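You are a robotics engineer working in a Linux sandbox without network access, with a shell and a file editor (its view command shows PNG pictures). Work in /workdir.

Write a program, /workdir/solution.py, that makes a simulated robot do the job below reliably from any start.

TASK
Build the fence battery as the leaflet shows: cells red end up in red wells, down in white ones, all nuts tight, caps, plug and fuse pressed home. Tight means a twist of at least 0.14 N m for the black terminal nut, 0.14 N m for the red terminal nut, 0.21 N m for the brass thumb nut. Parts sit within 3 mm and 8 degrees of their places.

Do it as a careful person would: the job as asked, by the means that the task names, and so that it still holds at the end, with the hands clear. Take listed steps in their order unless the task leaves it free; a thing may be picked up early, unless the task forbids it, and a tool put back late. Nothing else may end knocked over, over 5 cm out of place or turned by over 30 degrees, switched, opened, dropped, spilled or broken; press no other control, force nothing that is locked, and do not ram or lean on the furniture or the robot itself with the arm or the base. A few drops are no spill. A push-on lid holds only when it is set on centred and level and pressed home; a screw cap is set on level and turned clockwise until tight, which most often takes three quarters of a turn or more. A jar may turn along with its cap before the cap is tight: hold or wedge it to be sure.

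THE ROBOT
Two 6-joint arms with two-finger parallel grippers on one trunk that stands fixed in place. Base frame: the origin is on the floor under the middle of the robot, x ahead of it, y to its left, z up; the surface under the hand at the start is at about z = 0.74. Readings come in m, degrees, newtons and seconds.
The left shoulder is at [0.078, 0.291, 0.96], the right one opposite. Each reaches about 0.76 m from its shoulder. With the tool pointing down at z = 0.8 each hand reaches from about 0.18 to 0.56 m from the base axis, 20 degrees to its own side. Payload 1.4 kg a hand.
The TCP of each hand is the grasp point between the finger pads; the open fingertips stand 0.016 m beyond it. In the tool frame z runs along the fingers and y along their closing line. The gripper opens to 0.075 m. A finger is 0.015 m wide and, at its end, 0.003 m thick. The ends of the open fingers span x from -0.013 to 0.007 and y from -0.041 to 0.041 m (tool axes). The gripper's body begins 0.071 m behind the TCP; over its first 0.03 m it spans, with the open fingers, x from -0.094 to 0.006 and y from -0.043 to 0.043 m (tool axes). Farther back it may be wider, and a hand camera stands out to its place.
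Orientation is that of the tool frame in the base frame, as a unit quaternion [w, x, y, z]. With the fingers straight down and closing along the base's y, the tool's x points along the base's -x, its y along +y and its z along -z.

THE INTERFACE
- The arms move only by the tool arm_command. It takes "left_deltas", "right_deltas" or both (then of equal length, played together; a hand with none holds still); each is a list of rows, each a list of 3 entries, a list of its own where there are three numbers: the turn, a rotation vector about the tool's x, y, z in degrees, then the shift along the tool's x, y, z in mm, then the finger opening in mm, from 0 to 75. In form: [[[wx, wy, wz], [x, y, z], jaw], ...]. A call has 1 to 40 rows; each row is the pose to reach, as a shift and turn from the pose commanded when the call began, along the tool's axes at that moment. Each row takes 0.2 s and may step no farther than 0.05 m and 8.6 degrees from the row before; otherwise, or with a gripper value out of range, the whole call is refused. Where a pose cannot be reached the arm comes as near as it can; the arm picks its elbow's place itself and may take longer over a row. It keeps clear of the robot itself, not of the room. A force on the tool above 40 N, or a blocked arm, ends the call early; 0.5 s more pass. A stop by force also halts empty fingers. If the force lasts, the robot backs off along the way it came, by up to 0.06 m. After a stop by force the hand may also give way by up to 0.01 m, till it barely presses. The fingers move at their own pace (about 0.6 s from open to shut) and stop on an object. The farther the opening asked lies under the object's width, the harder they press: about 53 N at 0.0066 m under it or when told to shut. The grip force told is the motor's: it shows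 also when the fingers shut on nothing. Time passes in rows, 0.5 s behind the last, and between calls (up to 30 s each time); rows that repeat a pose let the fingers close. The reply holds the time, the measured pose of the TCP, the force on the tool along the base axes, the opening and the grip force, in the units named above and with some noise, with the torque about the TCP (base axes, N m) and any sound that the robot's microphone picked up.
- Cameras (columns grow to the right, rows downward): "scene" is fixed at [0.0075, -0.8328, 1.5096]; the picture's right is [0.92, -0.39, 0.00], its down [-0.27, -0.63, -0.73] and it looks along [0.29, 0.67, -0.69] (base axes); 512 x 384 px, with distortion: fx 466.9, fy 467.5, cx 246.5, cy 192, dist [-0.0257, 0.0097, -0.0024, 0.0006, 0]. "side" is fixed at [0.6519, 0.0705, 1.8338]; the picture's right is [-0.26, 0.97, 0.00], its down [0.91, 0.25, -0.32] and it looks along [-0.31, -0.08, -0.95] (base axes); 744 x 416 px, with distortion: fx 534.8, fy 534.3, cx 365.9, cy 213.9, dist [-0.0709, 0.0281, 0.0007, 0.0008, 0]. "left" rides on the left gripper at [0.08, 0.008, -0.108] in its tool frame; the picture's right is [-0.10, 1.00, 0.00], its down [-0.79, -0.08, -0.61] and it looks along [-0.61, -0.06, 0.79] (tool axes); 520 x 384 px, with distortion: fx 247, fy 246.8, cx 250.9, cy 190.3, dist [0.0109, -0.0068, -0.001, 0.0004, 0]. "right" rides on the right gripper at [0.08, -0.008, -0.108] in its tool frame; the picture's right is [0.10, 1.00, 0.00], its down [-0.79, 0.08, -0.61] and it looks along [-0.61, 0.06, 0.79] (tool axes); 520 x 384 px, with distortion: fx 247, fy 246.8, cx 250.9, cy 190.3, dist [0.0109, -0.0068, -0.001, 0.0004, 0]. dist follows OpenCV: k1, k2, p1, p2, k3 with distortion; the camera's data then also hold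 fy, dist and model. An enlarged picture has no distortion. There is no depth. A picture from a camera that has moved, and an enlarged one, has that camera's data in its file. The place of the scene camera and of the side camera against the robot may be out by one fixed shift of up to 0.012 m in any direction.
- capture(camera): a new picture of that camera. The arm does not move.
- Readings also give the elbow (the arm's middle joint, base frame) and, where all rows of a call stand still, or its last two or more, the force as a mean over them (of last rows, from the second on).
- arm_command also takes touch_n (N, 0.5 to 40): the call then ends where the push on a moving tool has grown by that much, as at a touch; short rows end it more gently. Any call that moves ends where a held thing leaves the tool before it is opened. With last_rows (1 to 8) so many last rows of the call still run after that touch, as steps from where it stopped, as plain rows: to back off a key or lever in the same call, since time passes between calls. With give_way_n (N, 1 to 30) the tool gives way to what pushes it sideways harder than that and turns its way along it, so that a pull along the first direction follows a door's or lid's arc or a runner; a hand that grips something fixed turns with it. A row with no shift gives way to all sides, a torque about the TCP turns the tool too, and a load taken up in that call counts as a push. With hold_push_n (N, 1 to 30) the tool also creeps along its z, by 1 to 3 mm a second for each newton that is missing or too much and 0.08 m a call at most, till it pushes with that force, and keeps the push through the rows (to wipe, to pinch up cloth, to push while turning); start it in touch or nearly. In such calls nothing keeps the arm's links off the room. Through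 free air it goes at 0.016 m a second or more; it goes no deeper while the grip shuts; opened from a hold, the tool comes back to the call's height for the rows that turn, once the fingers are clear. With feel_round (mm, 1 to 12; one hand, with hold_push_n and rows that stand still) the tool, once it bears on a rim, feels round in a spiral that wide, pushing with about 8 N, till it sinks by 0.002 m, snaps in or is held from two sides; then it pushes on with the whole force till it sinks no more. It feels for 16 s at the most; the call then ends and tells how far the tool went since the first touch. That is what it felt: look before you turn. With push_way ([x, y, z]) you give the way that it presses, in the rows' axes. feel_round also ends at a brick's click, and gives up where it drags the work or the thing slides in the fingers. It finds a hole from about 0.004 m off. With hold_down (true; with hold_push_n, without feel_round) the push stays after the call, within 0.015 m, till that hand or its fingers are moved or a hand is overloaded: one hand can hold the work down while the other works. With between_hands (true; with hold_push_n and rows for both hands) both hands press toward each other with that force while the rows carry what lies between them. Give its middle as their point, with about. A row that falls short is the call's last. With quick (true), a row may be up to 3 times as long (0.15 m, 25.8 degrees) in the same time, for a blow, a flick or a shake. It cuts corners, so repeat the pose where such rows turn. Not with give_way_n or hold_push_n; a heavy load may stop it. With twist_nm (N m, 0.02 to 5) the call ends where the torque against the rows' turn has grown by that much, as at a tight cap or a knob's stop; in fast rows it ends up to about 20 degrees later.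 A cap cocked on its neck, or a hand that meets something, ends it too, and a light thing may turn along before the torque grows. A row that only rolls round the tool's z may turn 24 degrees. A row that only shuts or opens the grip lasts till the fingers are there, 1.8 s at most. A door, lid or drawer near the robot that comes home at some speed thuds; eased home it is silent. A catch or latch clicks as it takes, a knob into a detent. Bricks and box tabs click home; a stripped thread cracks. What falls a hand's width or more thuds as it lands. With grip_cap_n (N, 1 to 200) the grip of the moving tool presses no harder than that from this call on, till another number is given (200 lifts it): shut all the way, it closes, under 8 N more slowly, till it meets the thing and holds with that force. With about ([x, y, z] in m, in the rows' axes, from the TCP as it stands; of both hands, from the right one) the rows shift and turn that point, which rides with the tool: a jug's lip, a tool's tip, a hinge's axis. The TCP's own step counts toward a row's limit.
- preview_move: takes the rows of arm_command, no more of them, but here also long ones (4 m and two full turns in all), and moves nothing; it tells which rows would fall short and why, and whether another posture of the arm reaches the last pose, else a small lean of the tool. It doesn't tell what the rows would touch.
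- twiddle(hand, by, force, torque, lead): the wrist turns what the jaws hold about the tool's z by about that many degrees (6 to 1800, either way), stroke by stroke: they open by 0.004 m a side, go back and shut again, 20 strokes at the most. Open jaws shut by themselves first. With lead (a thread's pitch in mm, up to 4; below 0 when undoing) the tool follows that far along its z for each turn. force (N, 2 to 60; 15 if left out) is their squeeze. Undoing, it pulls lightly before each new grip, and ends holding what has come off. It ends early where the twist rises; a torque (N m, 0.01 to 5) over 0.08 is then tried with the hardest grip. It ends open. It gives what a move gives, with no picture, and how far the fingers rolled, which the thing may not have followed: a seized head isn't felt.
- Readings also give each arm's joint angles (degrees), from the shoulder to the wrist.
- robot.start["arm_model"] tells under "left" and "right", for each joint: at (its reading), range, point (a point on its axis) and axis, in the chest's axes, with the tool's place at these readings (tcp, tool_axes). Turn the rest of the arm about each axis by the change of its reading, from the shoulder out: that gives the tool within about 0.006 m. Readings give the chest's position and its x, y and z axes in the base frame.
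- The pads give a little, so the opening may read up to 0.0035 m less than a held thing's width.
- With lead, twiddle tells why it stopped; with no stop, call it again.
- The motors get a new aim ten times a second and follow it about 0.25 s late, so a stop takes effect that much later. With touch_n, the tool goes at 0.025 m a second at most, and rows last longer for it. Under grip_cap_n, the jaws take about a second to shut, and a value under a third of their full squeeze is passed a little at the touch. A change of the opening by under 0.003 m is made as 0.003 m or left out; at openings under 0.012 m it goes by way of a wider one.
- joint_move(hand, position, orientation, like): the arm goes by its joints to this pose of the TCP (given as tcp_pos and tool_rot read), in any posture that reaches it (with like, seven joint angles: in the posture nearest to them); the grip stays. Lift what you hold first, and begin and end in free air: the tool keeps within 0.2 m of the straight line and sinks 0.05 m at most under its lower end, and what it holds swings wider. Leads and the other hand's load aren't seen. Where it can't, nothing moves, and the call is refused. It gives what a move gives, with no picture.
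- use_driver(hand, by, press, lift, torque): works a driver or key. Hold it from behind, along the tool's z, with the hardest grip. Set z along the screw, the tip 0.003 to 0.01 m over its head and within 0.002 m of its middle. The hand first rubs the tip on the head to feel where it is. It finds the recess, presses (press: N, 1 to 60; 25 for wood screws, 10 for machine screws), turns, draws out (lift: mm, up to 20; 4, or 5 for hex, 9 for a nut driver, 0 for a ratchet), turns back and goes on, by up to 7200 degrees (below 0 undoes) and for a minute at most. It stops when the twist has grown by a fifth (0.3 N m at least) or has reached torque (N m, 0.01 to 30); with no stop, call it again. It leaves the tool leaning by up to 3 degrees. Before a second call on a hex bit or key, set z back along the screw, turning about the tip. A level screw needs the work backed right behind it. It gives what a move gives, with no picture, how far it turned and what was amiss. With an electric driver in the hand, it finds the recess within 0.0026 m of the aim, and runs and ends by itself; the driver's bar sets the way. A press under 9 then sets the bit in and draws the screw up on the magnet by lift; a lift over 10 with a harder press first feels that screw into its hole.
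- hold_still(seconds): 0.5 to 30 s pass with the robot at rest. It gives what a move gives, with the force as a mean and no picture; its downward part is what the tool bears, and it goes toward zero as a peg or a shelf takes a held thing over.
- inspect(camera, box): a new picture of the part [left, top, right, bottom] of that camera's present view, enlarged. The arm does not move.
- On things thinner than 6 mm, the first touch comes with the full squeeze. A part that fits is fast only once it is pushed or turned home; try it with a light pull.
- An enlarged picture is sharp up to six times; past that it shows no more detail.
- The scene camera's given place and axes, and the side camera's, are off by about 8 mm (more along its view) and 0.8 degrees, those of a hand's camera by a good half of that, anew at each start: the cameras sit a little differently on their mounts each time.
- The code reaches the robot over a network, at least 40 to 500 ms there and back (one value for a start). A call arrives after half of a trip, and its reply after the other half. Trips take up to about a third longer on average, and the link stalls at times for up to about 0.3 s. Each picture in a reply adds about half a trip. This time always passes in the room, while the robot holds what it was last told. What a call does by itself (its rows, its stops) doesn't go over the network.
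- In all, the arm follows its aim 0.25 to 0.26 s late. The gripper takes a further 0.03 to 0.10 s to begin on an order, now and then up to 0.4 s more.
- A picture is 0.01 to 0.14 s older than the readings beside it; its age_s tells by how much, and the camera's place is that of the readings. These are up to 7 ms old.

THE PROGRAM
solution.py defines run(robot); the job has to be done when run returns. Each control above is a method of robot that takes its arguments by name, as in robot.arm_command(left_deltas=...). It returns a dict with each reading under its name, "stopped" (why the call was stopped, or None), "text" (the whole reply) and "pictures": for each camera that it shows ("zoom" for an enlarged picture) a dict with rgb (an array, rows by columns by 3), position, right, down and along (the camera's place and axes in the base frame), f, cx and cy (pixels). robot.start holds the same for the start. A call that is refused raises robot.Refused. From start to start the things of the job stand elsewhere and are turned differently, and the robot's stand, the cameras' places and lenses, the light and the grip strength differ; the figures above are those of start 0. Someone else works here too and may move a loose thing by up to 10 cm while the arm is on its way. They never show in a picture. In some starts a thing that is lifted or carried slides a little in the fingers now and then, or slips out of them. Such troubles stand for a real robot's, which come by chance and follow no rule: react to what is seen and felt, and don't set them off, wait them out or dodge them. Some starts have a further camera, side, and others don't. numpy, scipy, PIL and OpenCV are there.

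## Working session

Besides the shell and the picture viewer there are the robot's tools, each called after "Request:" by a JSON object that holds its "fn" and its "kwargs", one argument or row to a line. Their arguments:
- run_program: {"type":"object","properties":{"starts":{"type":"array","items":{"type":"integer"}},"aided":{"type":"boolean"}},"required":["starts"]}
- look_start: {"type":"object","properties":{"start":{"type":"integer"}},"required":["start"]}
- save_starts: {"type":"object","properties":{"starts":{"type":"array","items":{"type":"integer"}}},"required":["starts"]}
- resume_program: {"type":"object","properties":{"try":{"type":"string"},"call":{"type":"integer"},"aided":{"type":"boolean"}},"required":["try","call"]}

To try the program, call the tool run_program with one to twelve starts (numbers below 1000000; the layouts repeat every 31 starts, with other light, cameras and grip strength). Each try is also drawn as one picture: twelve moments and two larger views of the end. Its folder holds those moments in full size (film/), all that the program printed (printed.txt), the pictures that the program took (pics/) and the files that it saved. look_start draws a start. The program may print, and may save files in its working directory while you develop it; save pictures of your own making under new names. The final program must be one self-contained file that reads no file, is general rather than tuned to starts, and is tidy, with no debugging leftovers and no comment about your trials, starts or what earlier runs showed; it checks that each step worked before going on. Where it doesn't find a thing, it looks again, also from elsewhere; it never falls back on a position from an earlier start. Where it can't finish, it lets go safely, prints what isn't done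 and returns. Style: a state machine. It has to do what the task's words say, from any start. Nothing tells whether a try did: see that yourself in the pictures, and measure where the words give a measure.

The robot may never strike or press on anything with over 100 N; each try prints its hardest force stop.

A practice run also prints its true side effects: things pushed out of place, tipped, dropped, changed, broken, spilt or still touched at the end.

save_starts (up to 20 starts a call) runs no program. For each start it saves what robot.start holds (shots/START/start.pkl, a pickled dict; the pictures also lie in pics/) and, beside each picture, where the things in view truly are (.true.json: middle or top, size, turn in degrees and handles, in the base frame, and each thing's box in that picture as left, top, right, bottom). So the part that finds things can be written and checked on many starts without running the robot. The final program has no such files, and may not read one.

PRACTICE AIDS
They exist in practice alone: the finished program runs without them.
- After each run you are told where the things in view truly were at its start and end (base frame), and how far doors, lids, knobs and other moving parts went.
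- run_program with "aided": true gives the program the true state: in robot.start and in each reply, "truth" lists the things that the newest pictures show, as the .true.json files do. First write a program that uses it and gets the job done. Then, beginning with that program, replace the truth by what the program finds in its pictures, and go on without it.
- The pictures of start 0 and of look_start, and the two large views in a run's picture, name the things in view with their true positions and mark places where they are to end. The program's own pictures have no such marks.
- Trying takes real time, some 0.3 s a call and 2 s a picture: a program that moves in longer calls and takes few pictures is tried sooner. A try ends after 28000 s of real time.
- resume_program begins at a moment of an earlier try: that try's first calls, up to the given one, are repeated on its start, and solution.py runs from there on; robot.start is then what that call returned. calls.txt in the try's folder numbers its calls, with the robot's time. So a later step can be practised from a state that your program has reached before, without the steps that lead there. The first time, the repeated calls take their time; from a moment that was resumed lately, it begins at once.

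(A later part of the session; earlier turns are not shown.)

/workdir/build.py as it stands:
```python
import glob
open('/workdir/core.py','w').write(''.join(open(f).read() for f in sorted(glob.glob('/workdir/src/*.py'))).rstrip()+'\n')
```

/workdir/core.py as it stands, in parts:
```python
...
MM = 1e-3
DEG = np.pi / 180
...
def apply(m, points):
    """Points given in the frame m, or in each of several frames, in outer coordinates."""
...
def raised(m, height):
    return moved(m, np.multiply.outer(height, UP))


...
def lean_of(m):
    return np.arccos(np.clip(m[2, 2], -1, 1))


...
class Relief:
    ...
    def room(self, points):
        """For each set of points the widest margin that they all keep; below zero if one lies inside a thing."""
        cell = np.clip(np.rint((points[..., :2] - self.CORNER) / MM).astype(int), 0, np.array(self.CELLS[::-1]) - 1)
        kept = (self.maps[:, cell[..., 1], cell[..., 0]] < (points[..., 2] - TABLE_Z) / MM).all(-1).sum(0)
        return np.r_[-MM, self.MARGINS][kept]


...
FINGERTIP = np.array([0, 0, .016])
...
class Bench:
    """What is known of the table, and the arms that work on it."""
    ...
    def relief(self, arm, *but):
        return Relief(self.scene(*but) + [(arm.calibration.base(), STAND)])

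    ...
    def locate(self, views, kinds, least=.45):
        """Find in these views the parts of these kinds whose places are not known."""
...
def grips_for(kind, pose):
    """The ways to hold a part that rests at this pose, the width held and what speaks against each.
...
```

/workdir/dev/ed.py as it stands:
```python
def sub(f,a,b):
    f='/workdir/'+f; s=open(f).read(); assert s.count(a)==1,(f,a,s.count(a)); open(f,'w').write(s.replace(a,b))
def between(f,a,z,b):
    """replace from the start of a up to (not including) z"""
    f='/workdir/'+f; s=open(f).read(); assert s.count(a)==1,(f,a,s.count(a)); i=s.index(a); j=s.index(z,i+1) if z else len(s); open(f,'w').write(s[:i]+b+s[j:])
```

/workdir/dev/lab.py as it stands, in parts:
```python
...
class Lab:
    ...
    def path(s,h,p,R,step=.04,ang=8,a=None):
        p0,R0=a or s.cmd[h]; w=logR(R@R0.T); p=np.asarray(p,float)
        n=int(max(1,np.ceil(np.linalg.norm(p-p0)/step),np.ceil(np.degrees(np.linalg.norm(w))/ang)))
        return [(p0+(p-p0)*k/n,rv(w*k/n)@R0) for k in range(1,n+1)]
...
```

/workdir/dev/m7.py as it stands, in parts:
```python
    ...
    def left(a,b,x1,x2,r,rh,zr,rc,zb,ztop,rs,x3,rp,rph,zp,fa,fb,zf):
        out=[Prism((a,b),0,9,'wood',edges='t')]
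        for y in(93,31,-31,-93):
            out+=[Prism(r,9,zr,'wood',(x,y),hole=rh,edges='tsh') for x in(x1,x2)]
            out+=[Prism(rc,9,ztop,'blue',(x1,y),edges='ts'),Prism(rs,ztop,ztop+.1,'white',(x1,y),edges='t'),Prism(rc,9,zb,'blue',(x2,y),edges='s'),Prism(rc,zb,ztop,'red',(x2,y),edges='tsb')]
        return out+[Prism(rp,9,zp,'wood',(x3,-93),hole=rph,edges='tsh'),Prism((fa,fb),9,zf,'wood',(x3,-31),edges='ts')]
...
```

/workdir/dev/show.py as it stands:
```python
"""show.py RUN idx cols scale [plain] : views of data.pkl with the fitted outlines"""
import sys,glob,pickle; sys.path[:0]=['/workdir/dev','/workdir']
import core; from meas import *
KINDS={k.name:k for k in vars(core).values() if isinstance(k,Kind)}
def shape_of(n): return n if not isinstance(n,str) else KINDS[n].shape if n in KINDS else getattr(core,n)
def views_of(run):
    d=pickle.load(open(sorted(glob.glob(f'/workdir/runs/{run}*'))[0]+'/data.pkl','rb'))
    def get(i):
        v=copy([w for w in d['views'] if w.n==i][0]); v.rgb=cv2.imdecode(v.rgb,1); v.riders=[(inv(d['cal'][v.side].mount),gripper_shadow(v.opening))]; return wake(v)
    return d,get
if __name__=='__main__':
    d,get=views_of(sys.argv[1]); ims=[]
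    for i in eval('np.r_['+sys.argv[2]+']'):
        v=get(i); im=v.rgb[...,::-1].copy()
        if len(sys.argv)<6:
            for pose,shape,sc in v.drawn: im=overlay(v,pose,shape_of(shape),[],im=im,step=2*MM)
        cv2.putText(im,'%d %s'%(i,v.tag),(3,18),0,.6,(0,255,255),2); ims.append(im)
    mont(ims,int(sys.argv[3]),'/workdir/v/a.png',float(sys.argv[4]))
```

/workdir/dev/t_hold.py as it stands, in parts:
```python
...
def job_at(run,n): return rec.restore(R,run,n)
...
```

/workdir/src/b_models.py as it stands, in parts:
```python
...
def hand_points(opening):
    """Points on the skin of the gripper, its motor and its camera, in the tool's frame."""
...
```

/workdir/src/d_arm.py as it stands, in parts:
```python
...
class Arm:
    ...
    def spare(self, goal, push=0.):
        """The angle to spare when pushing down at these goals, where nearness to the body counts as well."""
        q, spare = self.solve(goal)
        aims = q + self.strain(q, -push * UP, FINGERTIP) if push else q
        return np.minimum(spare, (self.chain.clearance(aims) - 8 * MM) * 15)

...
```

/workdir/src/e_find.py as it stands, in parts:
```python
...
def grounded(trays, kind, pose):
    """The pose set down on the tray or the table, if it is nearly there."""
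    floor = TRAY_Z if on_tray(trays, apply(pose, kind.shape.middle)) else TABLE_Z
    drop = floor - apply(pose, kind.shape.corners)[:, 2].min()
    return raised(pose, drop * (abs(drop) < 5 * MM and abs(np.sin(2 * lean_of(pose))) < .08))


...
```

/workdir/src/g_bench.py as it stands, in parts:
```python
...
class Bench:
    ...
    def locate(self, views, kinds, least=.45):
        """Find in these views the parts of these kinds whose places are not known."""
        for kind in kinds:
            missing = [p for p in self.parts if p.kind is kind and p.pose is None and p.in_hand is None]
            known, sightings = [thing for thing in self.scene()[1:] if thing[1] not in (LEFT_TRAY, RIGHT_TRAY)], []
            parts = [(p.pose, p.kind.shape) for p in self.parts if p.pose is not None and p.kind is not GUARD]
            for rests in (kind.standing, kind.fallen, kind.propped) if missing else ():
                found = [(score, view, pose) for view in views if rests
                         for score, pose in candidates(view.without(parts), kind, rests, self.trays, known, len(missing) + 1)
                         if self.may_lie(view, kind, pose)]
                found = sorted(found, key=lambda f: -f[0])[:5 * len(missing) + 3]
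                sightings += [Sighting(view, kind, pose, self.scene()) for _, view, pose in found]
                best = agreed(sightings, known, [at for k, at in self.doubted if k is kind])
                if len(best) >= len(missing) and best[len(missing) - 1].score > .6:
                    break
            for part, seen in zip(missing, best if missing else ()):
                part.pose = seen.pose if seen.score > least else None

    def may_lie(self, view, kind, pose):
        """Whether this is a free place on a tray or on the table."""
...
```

```bash
cd /workdir && cat src/i_work.py; cat dev/t_lost.py dev/t_hold.py dev/t_find.py dev/rec.py
```

```text
# ---------------------------------------------------------------- handling one part

class Step:
    """One step of the leaflet: a kind of part and its seat on the holder, in mm.

    mouth: the height at which its foot has to find a way in; sink: how far it then goes in at least;
    push: the force that takes it home; twist: the torque that makes it tight."""

    def __init__(self, kind, at, z, mouth, sink=2.5, push=0., twist=0.):
        self.kind, self.seat, self.mouth = kind, frame(np.r_[at, z] * MM), (mouth - z) * MM
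        self.sink, self.push, self.twist = sink * MM, push, twist

    def entered(self, miss):
        """Whether a part that lies so far from the seat is in the mouth."""
        return miss[2] < self.mouth - self.sink and norm(miss[:2]) < 4 * MM and norm(miss[3:5]) < 20 * DEG

    def home(self, miss):
        return norm(miss[:2]) < 3 * MM and miss[2] < 2.2 * MM and norm(miss[3:5 + bool(self.kind.sides)]) < 7 * DEG


STEPS = [*(Step(CELL_UP, at, 16, 34) for at, colour in WELLS if colour == 'red'),
         *(Step(CELL_DOWN, at, 16, 34) for at, colour in WELLS if colour == 'white'),
         *(Step(PLATE, at, 86, 131) for at in POSTS),
         *(Step(THUMB_NUT, at, 102, 131, twist=.21) for at in POSTS),
         Step(GUARD, (26, 0), 116, 131),
         *(Step(CAP, at, 121, 131, push=32) for at in POSTS),
         Step(RED_NUT, TERMINALS['red'], 55.5, 68, twist=.14), Step(BLACK_NUT, TERMINALS['black'], 55.5, 68, twist=.14),
         Step(FUSE, FUSE_SLOT, 51, 63, sink=1, push=32), Step(PLUG, SOCKET, 51, 62.2, push=32)]


class Carry:
    """One part on its way, in one hand."""

    def __init__(self, bench, part, step, move):
        self.bench, self.part, self.kind, self.step, self.arm, self.origin = bench, part, part.kind, step, move.arm, part.pose
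        self.take_on(move)

    def take_on(self, move):
        self.move, self.target, self.seat = move, move.target, inv(self.bench.holder) @ move.target

    # -- picking up

    def reach_over(self, pose):
        """How far the fingertips come below the top of the part when they hold it at this pose."""
        return apply(pose, self.kind.shape.corners)[:, 2].max() - apply(pose @ self.move.grip, FINGERTIP)[2]

    def sight(self, reach):
        """Look at the resting part again; returns how far it lies from where it was thought to be."""
        part, aside = self.part, gap(self.part.pose, self.target)[:3] * [1, 1, 0]
        seated = norm(aside) < 4 * MM and lean_of(part.pose) < 20 * DEG
        guess = moved(part.pose, aside) if seated else grounded(self.bench.trays, self.kind, part.pose)
        view = self.arm.look(self.kind.shape.around(guess, reach + 3 * MM))
        seen = Sighting(view, self.kind, guess, self.bench.scene(part), reach, seated)
        if seen.doubtful:
            self.bench.lose(part)
            raise Trouble(f'the {self.kind.name} is not where it was seen')
        change, part.pose = gap(part.pose, seen.pose), seen.pose
        return norm(change * [1, 1, .5, .04, .04, .04])

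    def approach(self):
        """Bring the open hand over the part; True if it lies as the move was planned for."""
        pose = self.part.pose
        self.bench.take_turn(self.arm)
        self.bench.travel(self.arm, raised(pose @ self.move.grip, self.reach_over(pose) + .018), self.move.open_to)
        self.arm.anchor()
        return self.sight(10 * MM) < 7 * MM

    def glide(self, goal, step=4 * MM, push=0.):
        self.arm.shake(self.arm.line(self.arm.tool_at(self.arm.goal), goal, step), push=push)

    def straddle(self):
        """Lower the open fingers round the part."""
        arm, part, grip = self.arm, self.part, self.move.grip
        arm.settle(raised(part.pose @ grip, self.reach_over(part.pose) + 6 * MM), 1.5 * MM, 3)
        self.glide(part.pose @ grip)
        self.sight(5 * MM)
        if norm(gap(part.pose @ grip, arm.tool())[:3] * [1, .7, .7]) > 2 * MM and arm.settle(part.pose @ grip, 1.2 * MM, 5) > 4 * MM:
            raise Trouble(f'the fingers did not get round the {self.kind.name}')

    def shut(self, force=200):
        """Close the fingers on the part, which squares it up between the pads."""
        arm, part, planned = self.arm, self.part, inv(self.move.grip)
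        arm.set_jaw(0, grip_cap_n=force)
        if not arm.gripping(self.move.width):
            if arm.opening < 3:
                self.bench.lose(part)
            arm.set_jaw(self.move.open_to)
            raise Trouble(f'the fingers did not close on the {self.kind.name} as they should')
        part.in_hand = moved(planned, gap(planned, inv(arm.tool()) @ part.pose) * [1, 0, 1, 0, 1, 0])
        self.origin, part.pose, arm.load = part.pose, None, part

    def lift(self):
        """Raise the part, unless it is fast."""
        start = self.arm.tool()
        self.glide(raised(start, .03), 6 * MM)
        if gap(start, self.arm.tool())[2] < .012:
            self.glide(start, 6 * MM)
            self.let_go(self.move.open_to)
            raise Trouble(f'the {self.kind.name} does not come away')

    def held(self):
        """The pose of the part in the hand."""
        if not self.arm.gripping(self.move.width):
            raise Trouble(f'the {self.kind.name} left the fingers')
        return self.arm.tool() @ self.part.in_hand

    def measure(self):
        """See how the part sits in the hand, where it can slide and swing between the pads."""
        shape, others = self.kind.shape, self.bench.scene()
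        view = self.arm.look(shape.around(self.held(), 8 * MM))
        view.riders = view.riders[:1]
        near, closing = view.tool @ self.part.in_hand, view.tool[:3, 1]
        far = search([view], near, shape, others, [.011, .011, 0, .2], 1.2 * MM, 2 * MM, view.tool[:3, [2, 0, 1]])[0]
        spread = [2 * MM, MM, 2 * MM, .012, .03, .04 if self.kind.sides else 1e-5]
        axes = np.c_[np.cross(closing, near[:3, 2]), closing, near[:3, 2]]
        fit = plainest(Fit([view], guess, shape, others, spread, 2 * MM, 1.2 * MM, axes) for guess in (near, far))
        if fit.score > .3:
            self.part.in_hand = inv(view.tool) @ fit.pose

    # -- putting down

    def tool_for(self, pose):
        return pose @ inv(self.part.in_hand)

    def bring(self, height):
        """Carry the part to this height over its target."""
        self.bench.travel(self.arm, self.tool_for(raised(self.target, height)))
        self.held()

    def set_down(self):
        """Put the part on a free spot."""
        self.bring(.03)
        self.measure()
        self.arm.settle(self.tool_for(raised(self.target, .016)), 2 * MM, 2)
        self.glide(self.tool_for(raised(self.target, -2 * MM)), 3 * MM, 1.)
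        if gap(self.target, self.held())[2] > 5 * MM:
            self.bench.taken.append(self.target[:3, 3])
            raise Trouble(f'something is in the way of setting the {self.kind.name} down')
        self.let_go(self.move.release_to)
        self.withdraw()

    def let_go(self, jaw):
        arm, part = self.arm, self.part
        part.pose, part.in_hand, arm.load = arm.tool() @ part.in_hand, None, None
        arm.follow([arm.q])
        arm.set_jaw(jaw)

    def withdraw(self):
        self.glide(raised(self.arm.tool(), self.reach_over(self.part.pose) + .012), 6 * MM)

    def back_off(self):
        """Get the hand clear after a trouble; True if it still holds the part."""
        arm = self.arm
        arm.set_jaw(arm.jaw)
        if arm.load and arm.opening > 3:
            self.move.width = arm.opening + arm.PAD_GIVE
            self.lift()
            return True
        if arm.load:
            self.let_go(arm.opening)
            self.bench.lose(self.part)
        self.glide(raised(arm.tool(), .025), 6 * MM)
        return False

    def go_on(self, fit):
        """Choose anew where to take the held part: to its seat if it is to be fitted, else aside."""
        self.take_on(plan_onward(self.bench, self.part, self.step if fit else None, self.move, self.origin))

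    # -- fitting

    def see_seat(self):
        self.target = self.bench.see_holder(self.arm, self.target[:3, 3]) @ self.seat

    def aim(self):
        """Measure the seat and the held part; returns how far the part lies from its seat."""
        self.held()
        self.see_seat()
        self.measure()
        return gap(self.target, self.held())

    def enter(self):
        """Feel the part into the mouth over its seat."""
        arm = self.arm
        for offset in np.vstack([np.zeros((2, 3)), circle(2.2 * MM, 5), circle(4 * MM, 7)]) + self.step.mouth * UP:
            arm.settle(self.tool_for(moved(self.target, offset + 9 * MM * UP)), 3 * MM, 2, point=self.part.in_hand[:3, 3])
            self.aim()
            mouth = moved(self.target, offset)
            arm.trim(mouth)
            arm.land(mouth)
            arm.shake([arm.solve(self.tool_for(raised(mouth, -3 * MM)))[0]] * 4, push=np.array([.5, 1, 1.5, 1.5]))
            if self.step.entered(self.aim()):
                return
        raise Trouble(f'the {self.kind.name} did not go into its place')

    def swing(self, tool, angles):
        """Motor angles that turn the tool from this pose about the axis of the seat."""
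        axis = frame(self.target[:3, 3])
        return list(self.arm.solve(axis @ level([0, 0, 0], angles) @ inv(axis) @ tool)[0])

    def slide(self, wiggle=0.):
        """Let the part slide down as far as it goes, turning it to and fro by that angle."""
        seated = self.tool_for(self.target)
        turns = np.repeat([0, .5, 1, .5, 0, -.5, -1, -.5, 0] if wiggle else [0], 2) * wiggle
        self.arm.shake(self.arm.line(self.arm.tool(), seated, 3 * MM) + self.swing(seated, turns), push=2.5)

    def press(self, force):
        """Push the part straight down with this force, and ease off again."""
        arm = self.arm
        arm.goal = arm.solve(self.tool_for(self.target))[0]
        arm.send(arm.steps(arm.aim, [arm.rest_aim(arm.goal, f) for f in np.interp(range(18), [0, 9, 12, 17], [3, force, force, 1])]))

    def is_fast(self):
        """Try the part with a light pull."""
        arm, heights, seated = self.arm, [], self.arm.q
        for push in 0., -3., 0.:
            arm.shake([seated] * 2, push=push)
            heights.append(self.held()[2, 3])
        return heights[1] - heights[0] < 3.5 * MM

    def resting(self):
        """Measure the seat and the part that rests on it; returns how far the part lies from its seat."""
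        self.see_seat()
        self.sight(4 * MM)
        return gap(self.target, self.part.pose)


class Screwing(Carry):
    """A nut on its stud, turned stroke by stroke."""

    FRICTION = .12

    def __init__(self, bench, part, step):
        super().__init__(bench, part, step, plan_turning(bench, part, step))
        self.twist, self.squeeze, self.heights, self.drift = step.twist, 48, [], np.zeros(3)
        part.pose = raised(self.target, gap(self.target, part.pose)[2])

    def line_up(self):
        """With the open fingers round the nut, get ready for a stroke; notes the nut's height over its seat."""
        self.heights.append(self.resting()[2])
        nut = self.part.pose = raised(self.target, self.heights[-1])
        miss = gap(nut @ self.move.grip, self.arm.tool())[:3]
        self.drift = np.clip(self.drift + .5 * miss.clip(-4 * MM, 4 * MM), -3 * MM, 3 * MM)
        if miss[2] > 9 * MM or norm(miss) > 3 * MM and self.arm.settle(nut @ self.move.grip, 2.5 * MM, 3) > 4.5 * MM:
            self.straddle()
        self.part.pose = nut

    def turn(self, sweep, pace, **options):
        """Grip the nut and turn it clockwise; returns the angle, and the torque that it bears at the end."""
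        arm = self.arm
        self.shut(self.squeeze)
        start = arm.tool()
        arm.follow(self.swing(start, -np.linspace(0, sweep, 1 + round(sweep / pace))[1:]), push=2., quick=True, **options)
        twist = np.inf if arm.reply['stopped'] else arm.reply[arm.side + '_ft_torque'][2] - self.FRICTION
        return (yaw_of(start) - yaw_of(arm.tool()) + .5) % (2 * np.pi) - .5, twist

    def go_back(self, angle, nut):
        self.part.pose, self.part.in_hand, self.arm.load = nut, None, None
        path = self.swing(nut @ self.move.grip, np.linspace(-angle, 0, 2 + int(abs(angle) / (12 * DEG))))
        path[-1] = self.arm.solve(moved(nut @ self.move.grip, -self.drift))[0]
        self.arm.shake(path[:1] * 3 + path, self.move.open_to)

    def stroke(self):
        """One sweep and back; True if the nut has begun to bear."""
        nut = self.part.pose
        angle, twist = self.turn(self.move.sweep, (12 if self.heights[-1] > 2 * MM else 7) * DEG, twist_nm=1.3 * self.twist)
        self.go_back(angle, nut)
        return twist > self.twist

    def tighten(self):
        """A short sweep, in which the pads slip before the thread can strip; True if the nut bore more than it must."""
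        nut = self.part.pose
        angle, twist = self.turn(28 * DEG, 2 * DEG)
        self.let_go(self.move.open_to)
        self.go_back(angle, nut)
        self.squeeze += 3
        return self.twist + self.FRICTION < twist < np.inf

    def stalled(self):
        return len(self.heights) > 8 and self.heights[-1] > self.heights[-9] - .7 * MM

    def back_off(self):
        if self.arm.load:
            self.let_go(self.move.open_to)
        return super().back_off()
"""t_lost.py RUN ck first last : locate the lost part from those views"""
from t_hold import *
import time
run,ck=sys.argv[1],int(sys.argv[2]); d,get=views_of(run)
for rng in sys.argv[3:]:
    job=job_at(run,ck); b=job.bench; part=job.part; b.doubted=[x for x in b.doubted][:1]; t=time.process_time()
    vs=[get(i) for i in eval('np.r_['+rng+']')]
    core.Bench.locate(b,vs,[part.kind]); print(open('/tmp/log%d.txt'%os.getpid()).read().split('\n')[-3][:230],'cpu %.1f'%(time.process_time()-t))
    if part.pose is not None and len(sys.argv)==4:
        t=time.process_time(); m=plan_fitting(b,part,job.todo[0],False); print('cost',m.cost,time.process_time()-t)
        c=plan_clearing(b,part,job.todo[0],m.cost); print(c and (c[0].kind.name,c[0].middle,c[1].cost,c[1].arm.side,c[1].target[:3,3]),time.process_time()-t)
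        while c:
            c[0].pose=c[1].target; m=plan_fitting(b,part,job.todo[0],False); print('cost',m.cost,m.arm.side,lean_of(m.target)/DEG if m.cost<99 else None)
            c=m.cost>6 and plan_clearing(b,part,job.todo[0],m.cost); print(c and (c[0].kind.name,c[0].middle,c[1].cost,c[1].arm.side,c[1].target[:3,3]),time.process_time()-t)
import os; os.environ['OMP_NUM_THREADS']=os.environ['OPENBLAS_NUM_THREADS']='1'
from show import *
import os; os.chdir('/tmp')
import rec; rec.LOG=open('/tmp/log%d.txt'%os.getpid(),'w')
class R: 
    start=None; Refused=Exception
def job_at(run,n): return rec.restore(R,run,n)
def edges_image(v,fit,scale=2,reach=4):
    im=cv2.resize(v.rgb[...,::-1].copy(),None,fx=scale,fy=scale,interpolation=cv2.INTER_CUBIC)
    e=fit.edges[0]; pl,wt=e.peaks(reach)
    for u,n,p,w in zip(e.uv,e.normal,pl,wt):
        P=lambda u:tuple(np.int32((u*scale+(scale-1)/2)*16))
        cv2.circle(im,P(u),20,(0,255,0),-1,cv2.LINE_AA,4)
        if w.max()>.2: cv2.circle(im,P(u+n*p[w.argmax()]),16,(255,0,255),-1,cv2.LINE_AA,4)
    return im
if __name__=='__main__':
    d,get=views_of('031'); job=job_at('031',703); b=job.bench; v=get(62)
    others=b.scene()[2:]
    for sz in(.002,.0007):
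        fit=Fit([v],b.holder,HOLDER,others,[.002,.002,sz,.004,.004,.01],4*MM,2*MM); print(fit.score,fit.count,rec.v6(gap(b.holder,fit.pose)))
    cv2.imwrite('/workdir/v/a.png',edges_image(v,fit))
from t_hold import *
import time
for run in sys.argv[1:]:
    d,get=views_of(run); L=open(f'/workdir/runs/{run}/log.txt').read().split('\n')
    ck=int([l for l in L if l.startswith('== choose') or l.startswith('== approach')][2 if 0 else 1].split('call')[1].split()[0])
    job=job_at(run,ck); b=job.bench; old=[p.pose for p in b.parts]
    for p in b.parts: p.pose=None
    t=time.process_time()
    for side,kinds in(('right',RIGHT_KINDS),('left',LEFT_KINDS)):
        vs=[get(v.n) for v in d['views'] if v.side==side and v.tag in('survey','calibrate') and v.n<50]
        core.Bench.locate(b,[v for v in vs if v.tag=='survey'],kinds,.6); core.Bench.locate(b,vs,kinds)
    out=[]
    for p in b.parts:
        if p.pose is None: out.append(p.kind.name+' MISSING'); continue
        g=min((gap(o,p.pose) for o,q in zip(old,b.parts) if q.kind is p.kind and o is not None),key=lambda g:norm(g[:3]))
        if norm(g[:3])>.004: out.append(p.kind.name+str(rec.v6(g)[:3].round(1))+' at '+str((inv(b.trays[p.kind in LEFT_KINDS][0])@p.pose)[:3,3].__mul__(1000).round())+' lean %.0f'%(lean_of(p.pose)/DEG))
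    print(run,[' '.join(l.split('scores')[1].split('(')[0].split()) for l in open('/tmp/log%d.txt'%os.getpid()) if 'scores' in l and l.split('scores')[1].strip()[:1] in '01'][-10:])
    print(run,ck,'cpu %.0f'%(time.process_time()-t),out)
"""dev wrapper: logs views, fits and calls"""
import sys,pickle,time,os,glob,traceback; sys.path[:0]=['/workdir','/workdir/dev']
import core; from core import *
np.set_printoptions(precision=1 if "start" in os.getcwd() else 2,suppress=True,linewidth=200)
LOG=open('log.txt','w'); VIEWS=[]; CALLS=[]; FITS=[]; G={'t':0,'b':None}
def log(*a): print(*a,file=LOG,flush=True)
def v6(x): return np.r_[x[:3]*1000,x[3:]/DEG]
START=int(os.getcwd().split('start')[-1].split('_')[0]) if 'start' in os.getcwd() else 0
def wrapm(cls,name):
    def deco(g):
        f=getattr(cls,name); setattr(cls,name,lambda s,*a,**k:g(f,s,*a,**k))
    return deco
@wrapm(Arm,'look')
def _(f,s,*a,**k):
    v=f(s,*a,**k); v.n=len(VIEWS); v.side=s.side; v.opening=s.opening; v.tag=sys._getframe(2).f_code.co_name; v.drawn=[]
    c=copy(v); c.smooth=c.tones=c.riders=None; c.rgb=cv2.imencode('.jpg',v.rgb,[cv2.IMWRITE_JPEG_QUALITY,95,cv2.IMWRITE_JPEG_SAMPLING_FACTOR,cv2.IMWRITE_JPEG_SAMPLING_FACTOR_444])[1]
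    VIEWS.append(c); return v
@wrapm(Bench,'calibrate')
def _(f,s,arm):
    vs=f(s,arm)
    for v in vs: VIEWS[v.n].pose=v.pose
    return vs
@wrapm(Arm,'send')
def _(f,s,aims,jaw=None,**k):
    ok=f(s,aims,jaw,**k); r=s.reply; G['t']=r['time']
    CALLS.append(dict(side=s.side,n=len(aims),aim=np.array(aims[-1]),goal=s.goal,sag=s.droop,q=s.q,F=s.force,T=np.array(r[s.side+'_ft_torque']),t=r['time'],ok=ok,tool=s.tool(),opening=s.opening))
    return ok
@wrapm(Bench,'learn_from')
def _(f,s,arm,view,fit):
    T=view.tool; f(s,arm,view,fit); log('  learn',view.n,arm.side,'score %.2f n %d'%(fit.score,fit.count),v6(gap(T,s.holder@inv(fit.pose)@T)))
@wrapm(Fit,'__init__')
def _(f,s,views,guess,shape,others,*a,**k):
    f(s,views,guess,shape,others,*a,**k); G['fit']=s; FITS.append(s.score)
    if len(views)==1 and hasattr(views[0],'drawn') and len(views[0].drawn)<6: views[0].drawn.append((s.pose,NAMES.get(id(shape),shape),s.score))
@wrapm(Sighting,'__init__')
def _(f,s,view,kind,guess,*a,**k):
    f(s,view,kind,guess,*a,**k); s.fit=G['fit'].score
    if getattr(view,'tag','') not in('survey','calibrate','find_tray'): log('  sight',view.n,'%.2f (fit %.2f)'%(s.score,s.fit),v6(gap(guess,s.pose)))
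@wrapm(Arm,'find_fingers')
def _(f,s):
    ok=f(s); log('  fingers',s.side,'%.2f'%G['fit'].score,v6(gap(s.given_mount,s.mount))); return ok
@wrapm(Bench,'see_holder')
def _(f,s,arm,near,*a):
    old=s.holder; loc=apply(inv(old),near); n0=len(FITS)
    try: m=f(s,arm,near,*a); log('  holder',VIEWS[-1].n,' '.join('%.2f'%x for x in FITS[n0:]),'n%d'%G['fit'].count,v6(gap(old@frame(loc),m@frame(loc)))); return m
    except Trouble: log('  holder',VIEWS[-1].n,'LOST',FITS[n0:]); raise
@wrapm(Bench,'locate')
def _(f,s,views,kinds,*a):
    t=time.process_time()
    for k in kinds:
        G['agreed']=[]; f(s,views,[k],*a)
        log('  locate',k.name,'scores',' '.join('%.2f'%x.score for x in G['agreed'][:6]),*(None if p.pose is None else ((inv(s.holder)@p.pose)[:3,3].__mul__(1000).round(),round(lean_of(p.pose)/DEG)) for p in s.parts if p.kind is k and not p.fitted))
    log('  locate cpu %.1f'%(time.process_time()-t))
_ag=core.agreed
def agreed(*a): G['agreed']=r=_ag(*a); return r
core.agreed=agreed
@wrapm(Carry,'take_on')
def _(f,s,m):
    f(s,m); part=s.part; take=s.arm.tool() if part.pose is None else part.pose@m.grip; put=m.target@m.grip; H=lambda T:np.arctan2(-T[0,1],T[1,1])/DEG
    log('  plan',part.kind.name,m.arm.side,'turn' if hasattr(m,'sweep') else 'final' if m.final else 'via','cost %.1f tilt %.0f open %d rel %d head %.0f>%.0f sweep %.0f hold %.1f'%(m.cost,np.arccos(-take[2,2])/DEG,m.open_to,getattr(m,'release_to',0),H(take),H(put),getattr(m,'sweep',0)/DEG,apply(m.grip,FINGERTIP)[2]*1000))
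@wrapm(Carry,'measure')
def _(f,s):
    old=s.part.in_hand; r=f(s); log('  inhand',VIEWS[-1].n,'%.2f %.2f n%d'%(*FITS[-2:],G['fit'].count),v6(gap(old,s.part.in_hand)),'y %.1f'%(s.part.in_hand[1,3]*1000),'open %.1f'%s.arm.opening); return r
@wrapm(Carry,'aim')
def _(f,s):
    r=f(s); log('  AIM',v6(r),'F',s.arm.force); return r
@wrapm(Carry,'resting')
def _(f,s):
    r=f(s); log('  RESTING',v6(r)); return r
@wrapm(Screwing,'turn')
def _(f,s,*a,**k):
    r=f(s,*a,**k); log('  TURN h %.1f ang %.0f tw %.2f'%(s.heights[-1]*1000,r[0]/DEG,r[1]),v6(gap(s.target,s.arm.tool()@s.part.in_hand))[:5],'F',s.arm.force,'open %.1f'%s.arm.opening,'drift',s.drift*1000); return r
@wrapm(Carry,'press')
def _(f,s,force):
    n=len(CALLS); f(s,force); log('  PRESS',[(c['F'],c['ok']) for c in CALLS[n:]])
@wrapm(Carry,'is_fast')
def _(f,s):
    n=len(CALLS); t=s.arm.tool(); r=f(s); log('  PULL',r,[(v6(gap(t,c['tool']))[:3],c['F']) for c in CALLS[n:]]); return r
@wrapm(Arm,'anchor')
def _(f,s):
    t=s.tool(); t0=s.reply['time']; f(s); log('  anchor',s.side,'adrift',s.adrift,v6(gap(t,s.tool())),'dt %.1f'%(s.reply['time']-t0))
@wrapm(Arm,'settle')
def _(f,s,goal,*a,**k):
    e=v6(gap(goal,s.tool())); n=len(CALLS); r=f(s,goal,*a,**k)
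    if sys._getframe(2).f_code.co_name=='line_up': log('  settle',e[:3],'> %.1f'%(r*1000),len(CALLS)-n)
    return r
@wrapm(Carry,'glide')
def _(f,s,goal,*a,**k):
    f(s,goal,*a,**k); log('  glide',v6(gap(goal,s.arm.tool())),'F',s.arm.force)
@wrapm(Carry,'shut')
def _(f,s,*a,**k):
    t=s.arm.tool(); n=len(CALLS)
    try: f(s,*a,**k)
    finally: log('  shut %.1f %.0fN'%(CALLS[n]['opening'],s.arm.reply[s.arm.side+'_gripper_force']),v6(gap(t,s.arm.tool())))
KINDS={k.name:k for k in vars(core).values() if isinstance(k,Kind)}
NAMES={id(k.shape):n for n,k in KINDS.items()}; NAMES.update({id(v):n for n,v in vars(core).items() if isinstance(v,Shape)})
def dump(b,name='data.pkl',**extra):
    vs=VIEWS
    pickle.dump(dict(views=vs,holder=b.holder,calls=CALLS,cal={a.side:a.calibration for a in(b.left,b.right)},**extra),open(name,'wb'))
class Counted:
    def __init__(s,robot,n=0): s.r=robot; s.n=n; s.start=robot.start; s.Refused=robot.Refused
    def __getattr__(s,k):
        f=getattr(s.r,k)
        def g(**kw):
            s.n+=1; r=f(**kw)
            if k not in('inspect','capture'):
                extra=[l for l in r['text'].split('\n') if l.split(':')[0] not in r and not l.startswith('stops so far')]
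                extra+=[(k,str(r[k])[:80]) for k in r if k.split('_')[0] not in('left','right','time','text','stopped','pictures','chest position','chest axes','truth') and not k.startswith('stops so far')]
                if extra or r['stopped']: log('    !',s.n,r['time'],r['stopped'],extra)
            return r
        return g
class P(pickle.Pickler):
    def persistent_id(s,o):
        if isinstance(o,Kind): return ('k',o.name)
        if isinstance(o,Shape) and id(o) in NAMES: return ('s',NAMES[id(o)])
        if isinstance(o,Step): return ('t',[i for i,x in enumerate(STEPS) if x is o][0])
        if isinstance(o,Counted): return ('r',0)
def save(job):
    b=job.bench; r=b.left.robot; st,ref=job.state,job.refused; job.state=st.__name__; job.refused=None
    for a in(b.left,b.right): a.reply={k:v for k,v in a.reply.items() if k!='pictures'}
    P(open('ck_%d.pkl'%r.n,'wb')).dump(job); job.state,job.refused=st,ref
def shape_of(n): return KINDS[n].shape if n in KINDS else getattr(core,n)
def restore(robot,run,n):
    r=Counted(robot,n)
    class U(pickle.Unpickler):
        def persistent_load(s,p): return {'k':KINDS.get,'s':shape_of,'t':lambda i:STEPS[i],'r':lambda i:r}[p[0]](p[1])
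    job=U(open(sorted(glob.glob(f'/workdir/runs/{run}*'))[0]+'/ck_%d.pkl'%n,'rb')).load(); job.refused=robot.Refused; job.state=getattr(job,job.state,None)
    b=job.bench
    b.arms=b.left,b.right
    for o,k in((b,'doubted'),(b,'taken'),(b.left,'shunned'),(b.right,'shunned')): vars(o).setdefault(k,[])
    return job
def drive(job,until=None,skip=0):
    """Job.run with logs and checkpoints"""
    try:
        while job.state:
            log('==',job.state.__name__,job.todo[0].kind.name if job.todo else '','call',job.bench.left.robot.n,'t %.0f cpu %.0f'%(G['t'],time.process_time())); save(job)
            if until and until(job): break
            try: job.state=job.state()
            except (Trouble,job.refused) as e:
                log('TROUBLE',e); job.state=job.troubled(e)
                if skip and job.troubles>=skip and job.todo and len(job.bench.trays)==2:
                    job.give_up(); log('SKIPPED',job.todo.pop(0).kind.name); job.part=job.carry=None; job.troubles=0; job.state=job.choose
    except Exception: log(traceback.format_exc()); print('CRASH',traceback.format_exc()[-300:])
    finally: dump(job.bench)
```

```bash
cd /workdir && cat > dev/x.py <<'E'
from t_hold import *
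import time
run,ck='038_start2',131; d,get=views_of(run)
job=job_at(run,ck); b=job.bench; part=job.part; b.doubted=b.doubted[:1]
vs=[get(i) for i in range(54,61)]
core.Bench.locate(b,vs,[part.kind]); print(part.pose.round(3), lean_of(part.pose)/DEG, (inv(b.trays[1][0])@part.pose)[:3,3], apply(inv(b.trays[1][0]),part.middle))
near=[p for p in b.parts if p is not part and p.pose is not None and norm(p.middle-part.middle)<.11]
for p in near: print(p.kind.name,apply(inv(b.trays[1][0]),p.middle).round(3))
grips,w,e=grips_for(part.kind,part.pose)
T=part.pose@grips
rel=b.relief(b.left,part,*near)
for g,t in zip(grips[:,0],T[:,0]):
    print(t[:3,3].round(3),t[:3,2].round(2),'spare %.0f'%(b.left.spare(t)/DEG),'%.0f'%(b.left.spare(raised(t,.025))/DEG),[rel.room(apply(t,hand_points(j))) for j in (32,42,52)], apply(t,FINGERTIP)[2].round(3))
E
python3 dev/x.py; python3 dev/show.py 038_start2 54:57 2 1 plain
```

```text
[[ 0.06 -0.9  -0.43  0.62]
 [-0.12 -0.44  0.89  0.11]
 [-0.99 -0.01 -0.14  0.77]
 [ 0.    0.    0.    1.  ]] 97.90390330289067 [ 0.1  -0.11  0.03] [ 0.09 -0.08  0.02]
cell, red end up [ 0.12 -0.04  0.04]
cell, red end down [ 0.06 -0.03  0.04]
cell, red end down [ 0.06 -0.1   0.04]
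[0.59 0.16 0.77] [ 0.33 -0.67 -0.67] spare -10 -10 [np.float64(-0.001), np.float64(-0.001), np.float64(-0.001)] 0.755
[0.59 0.16 0.77] [ 0.3  -0.61 -0.73] spare -9 -9 [np.float64(-0.001), np.float64(-0.001), np.float64(-0.001)] 0.755
[0.59 0.16 0.77] [ 0.27 -0.55 -0.79] spare -8 -8 [np.float64(-0.001), np.float64(-0.001), np.float64(-0.001)] 0.755
[0.59 0.16 0.77] [ 0.24 -0.49 -0.84] spare -8 -8 [np.float64(-0.001), np.float64(-0.001), np.float64(-0.001)] 0.755
[0.59 0.16 0.77] [ 0.21 -0.42 -0.88] spare -8 -8 [np.float64(-0.001), np.float64(-0.001), np.float64(-0.001)] 0.755
[0.59 0.16 0.77] [ 0.17 -0.35 -0.92] spare -8 -8 [np.float64(-0.001), np.float64(-0.001), np.float64(-0.001)] 0.755
[0.59 0.16 0.77] [ 0.14 -0.27 -0.95] spare -9 -9 [np.float64(-0.001), np.float64(-0.001), np.float64(-0.001)] 0.755
[0.59 0.16 0.77] [ 0.1  -0.2  -0.97] spare -9 -9 [np.float64(-0.001), np.float64(-0.001), np.float64(-0.001)] 0.755
[0.59 0.16 0.77] [ 0.06 -0.12 -0.99] spare -10 -10 [np.float64(-0.001), np.float64(-0.001), np.float64(-0.001)] 0.755
[0.6  0.15 0.77] [ 0.03 -0.04 -1.  ] spare -12 -12 [np.float64(-0.001), np.float64(-0.001), np.float64(-0.001)] 0.755
[0.6  0.15 0.77] [-0.01  0.03 -1.  ] spare -13 -13 [np.float64(-0.001), np.float64(-0.001), np.float64(-0.001)] 0.755
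[0.6  0.15 0.77] [-0.05  0.11 -0.99] spare -16 -16 [np.float64(-0.001), np.float64(-0.001), np.float64(-0.001)] 0.755
[0.6  0.15 0.77] [-0.09  0.19 -0.98] spare -16 -16 [np.float64(-0.001), np.float64(-0.001), np.float64(-0.001)] 0.756
[0.6  0.15 0.77] [-0.12  0.27 -0.96] spare -18 -18 [np.float64(-0.001), np.float64(-0.001), np.float64(-0.001)] 0.756
[0.6  0.15 0.77] [-0.16  0.34 -0.93] spare -20 -20 [np.float64(-0.001), np.float64(-0.001), np.float64(-0.001)] 0.756
[0.6  0.15 0.77] [-0.2   0.41 -0.89] spare -22 -22 [np.float64(-0.001), np.float64(-0.001), np.float64(-0.001)] 0.757
[0.6  0.15 0.77] [-0.23  0.48 -0.85] spare -25 -25 [np.float64(-0.001), np.float64(-0.001), np.float64(-0.001)] 0.757
[0.6  0.15 0.77] [-0.26  0.54 -0.8 ] spare -28 -28 [np.float64(-0.001), np.float64(-0.001), np.float64(-0.001)] 0.757
[0.6  0.14 0.77] [-0.23  0.48 -0.85] spare -16 -16 [np.float64(-0.001), np.float64(-0.001), np.float64(-0.001)] 0.755
[0.6  0.15 0.77] [-0.2   0.41 -0.89] spare -16 -16 [np.float64(-0.001), np.float64(-0.001), np.float64(-0.001)] 0.755
[0.6  0.15 0.77] [-0.16  0.34 -0.93] spare -16 -16 [np.float64(-0.001), np.float64(-0.001), np.float64(-0.001)] 0.755
[0.6  0.15 0.77] [-0.12  0.27 -0.96] spare -16 -16 [np.float64(-0.001), np.float64(-0.001), np.float64(-0.001)] 0.755
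[0.6  0.15 0.77] [-0.09  0.19 -0.98] spare -16 -16 [np.float64(-0.001), np.float64(-0.001), np.float64(-0.001)] 0.755
[0.6  0.15 0.77] [-0.05  0.11 -0.99] spare -16 -16 [np.float64(-0.001), np.float64(-0.001), np.float64(-0.001)] 0.755
[0.6  0.15 0.77] [-0.01  0.03 -1.  ] spare -16 -16 [np.float64(-0.001), np.float64(-0.001), np.float64(-0.001)] 0.755
[0.6  0.15 0.77] [ 0.03 -0.04 -1.  ] spare -16 -16 [np.float64(-0.001), np.float64(-0.001), np.float64(-0.001)] 0.755
[0.6  0.15 0.77] [ 0.06 -0.12 -0.99] spare -16 -16 [np.float64(-0.001), np.float64(-0.001), np.float64(-0.001)] 0.755
[0.6  0.15 0.77] [ 0.1  -0.2  -0.97] spare -16 -16 [np.float64(-0.001), np.float64(-0.001), np.float64(-0.001)] 0.756
[0.6  0.15 0.77] [ 0.14 -0.27 -0.95] spare 4 -0 [np.float64(-0.001), np.float64(-0.001), np.float64(-0.001)] 0.756
[0.6  0.15 0.77] [ 0.17 -0.35 -0.92] spare 18 15 [np.float64(-0.001), np.float64(-0.001), np.float64(-0.001)] 0.756
[0.59 0.16 0.77] [ 0.21 -0.42 -0.88] spare 27 25 [np.float64(-0.001), np.float64(-0.001), np.float64(-0.001)] 0.757
[0.59 0.16 0.77] [ 0.24 -0.49 -0.84] spare 35 33 [np.float64(-0.001), np.float64(-0.001), np.float64(-0.001)] 0.757
[0.59 0.16 0.77] [ 0.27 -0.55 -0.79] spare 41 40 [np.float64(-0.001), np.float64(-0.001), np.float64(-0.001)] 0.757
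[0.59 0.16 0.77] [ 0.3  -0.61 -0.73] spare 47 46 [np.float64(-0.001), np.float64(-0.001), np.float64(-0.001)] 0.758
[0.59 0.16 0.77] [ 0.33 -0.67 -0.67] spare 45 45 [np.float64(-0.001), np.float64(-0.001), np.float64(-0.001)] 0.758
[0.59 0.16 0.77] [ 0.35 -0.72 -0.6 ] spare 41 41 [np.float64(-0.001), np.float64(-0.001), np.float64(-0.001)] 0.758
```

View /workdir/v/a.png

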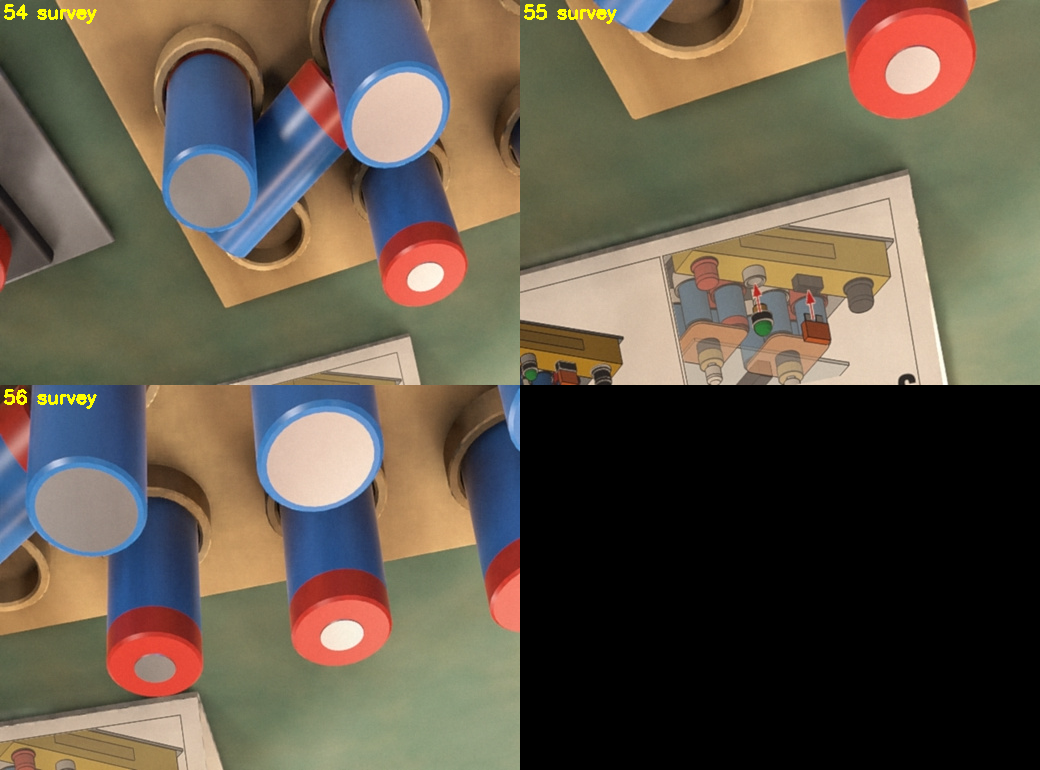

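```bash
cd /workdir && cat > /tmp/e.py <<'E'
import sys; sys.path[:0]=['/workdir/dev']
from ed import *
sub('src/e_find.py','''    """The pose set down on the tray or the table, if it is nearly there."""''','''    """The pose set down on the tray or the table, if it is nearly there or lies sunk into it."""''')
sub('src/e_find.py','''    return raised(pose, drop * (abs(drop) < 5 * MM and abs(np.sin(2 * lean_of(pose))) < .08))''','''    flat, fallen = abs(np.sin(2 * lean_of(pose))) < .08, lean_of(pose) > 45 * DEG
    return raised(pose, drop * (flat and abs(drop) < 5 * MM or fallen and drop > 0))''')
sub('src/g_bench.py','''part.pose = seen.pose if seen.score > least else None

    def may_lie''','''part.pose = grounded(self.trays, kind, seen.pose) if seen.score > least else None

    def may_lie''')
E
python3 /tmp/e.py && python3 build.py && python3 dev/t_lost.py 038_start2 131 54:61; grep -n locate runs/038_start20/log.txt | head -30 | cut -c1-260; grep -n "locate guard" runs/038_start2/log.txt | cut -c1-200;  grep -n "locate link" runs/038_start23/log.txt | cut -c1-200
```

```text
  locate cell, red end up scores 0.89 0.22 (array([101., 394.,   7.]), 0) (array([ 82., 195.,  34.]), 98) (array([ 99., 334.,   8.]), 0) (array([ 99., 270.,   7.]), 0) cpu 1.6
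cost inf 0.10504636000000023
('cell, red end down', array([0.57, 0.13, 0.78]), np.float64(0.3907010171326799), 'left', array([0.38, 0.12, 0.75])) 1.1220036100000002
cost inf left None
('cell, red end up', array([0.63, 0.19, 0.78]), np.float64(0.9378558508321809), 'left', array([0.38, 0.24, 0.75])) 1.8455557200000001
cost 10.16472948244064 left 89.99999999998435
None 2.0740971100000003
17:  locate guard scores 1.15 0.31 0.15 0.11 0.05 (array([  87., -399.,   18.]), 0)
18:  locate link plate scores 1.06 1.04 0.42 0.35 0.34 0.24 (array([ -43., -362.,    9.]), 0) (array([ -25., -242.,    8.]), 0)
19:  locate brass thumb nut scores 1.13 1.10 0.20 0.16 0.13 0.00 (array([ -96., -213.,   10.]), 0) (array([-155., -294.,   10.]), 0)
20:  locate white cap scores 0.91 0.86 0.20 0.18 0.00 0.00 (array([-118., -319.,   10.]), 0) (array([-121., -362.,   10.]), 0)
21:  locate cpu 10.9
22:  locate guard scores  (array([  87., -399.,   18.]), 0)
23:  locate link plate scores  (array([ -43., -362.,    9.]), 0) (array([ -25., -242.,    8.]), 0)
24:  locate brass thumb nut scores  (array([ -96., -213.,   10.]), 0) (array([-155., -294.,   10.]), 0)
25:  locate white cap scores  (array([-118., -319.,   10.]), 0) (array([-121., -362.,   10.]), 0)
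26:  locate cpu 0.0
38:  locate cell, red end up scores 0.61 0.58 0.56 0.50 0.17 0.15 (array([156., 308.,   8.]), 0) None None None
39:  locate cell, red end down scores 0.72 0.68 0.66 0.63 (array([ 74., 194.,   5.]), 1) (array([ 92., 318.,   7.]), 0) (array([100., 380.,   9.]), 0) (array([ 81., 256.,   8.]), 0)
40:  locate red terminal nut scores 0.94 0.26 0.15 0.15 0.00 (array([  6., 331.,   8.]), 0)
41:  locate black terminal nut scores 0.85 0.57 0.33 0.33 0.24 (array([  3., 410.,   8.]), 0)
42:  locate plug scores 0.80 (array([-52., 198.,   9.]), 0)
43:  locate fuse scores 1.01 0.28 0.28 0.24 0.23 (array([ -3., 268.,   8.]), 0)
44:  locate cpu 8.7
45:  locate cell, red end up scores 0.73 0.64 0.57 0.37 0.19 0.19 (array([156., 308.,   8.]), 0) (array([135., 186.,   9.]), 1) (array([165., 370.,   9.]), 0) (array([147., 246.,   7.]), 0)
46:  locate cell, red end down scores  (array([ 74., 194.,   5.]), 1) (array([ 92., 318.,   7.]), 0) (array([100., 380.,   9.]), 0) (array([ 81., 256.,   8.]), 0)
47:  locate red terminal nut scores  (array([  6., 331.,   8.]), 0)
48:  locate black terminal nut scores  (array([  3., 410.,   8.]), 0)
49:  locate plug scores  (array([-52., 198.,   9.]), 0)
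50:  locate fuse scores  (array([ -3., 268.,   8.]), 0)
51:  locate cpu 4.3
898:  locate black terminal nut scores 0.61 0.58 0.48 (array([128., 480.,  12.]), 82)
899:  locate cpu 3.5
911:  locate black terminal nut scores 0.48 0.47 0.46 0.45 0.44 0.35 (array([119., 480.,  12.]), 91)
912:  locate cpu 4.2
924:  locate black terminal nut scores 0.73 0.61 0.60 0.39 0.34 0.11 (array([249., 470.,  15.]), 98)
925:  locate cpu 4.1
17:  locate guard scores 0.44 0.37 0.21 0.10 0.07 0.06 None
22:  locate guard scores 0.21 0.08 0.01 0.00 0.00 0.00 None
911:  locate guard scores 0.26 0.05 None
913:  locate guard scores 0.46 0.27 0.12 0.12 0.07 0.03 (array([ 157., -357.,   17.]), 0)
18:  locate link plate scores 1.10 0.38 0.34 0.34 0.33 0.31 (array([  32., -204.,    8.]), 0) None
23:  locate link plate scores 0.38 0.23 0.23 0.00 0.00 0.00 (array([  32., -204.,    8.]), 0) None
380:  locate link plate scores 0.54 0.40 0.08 0.04 (array([  30., -458.,   -0.]), 6)
```

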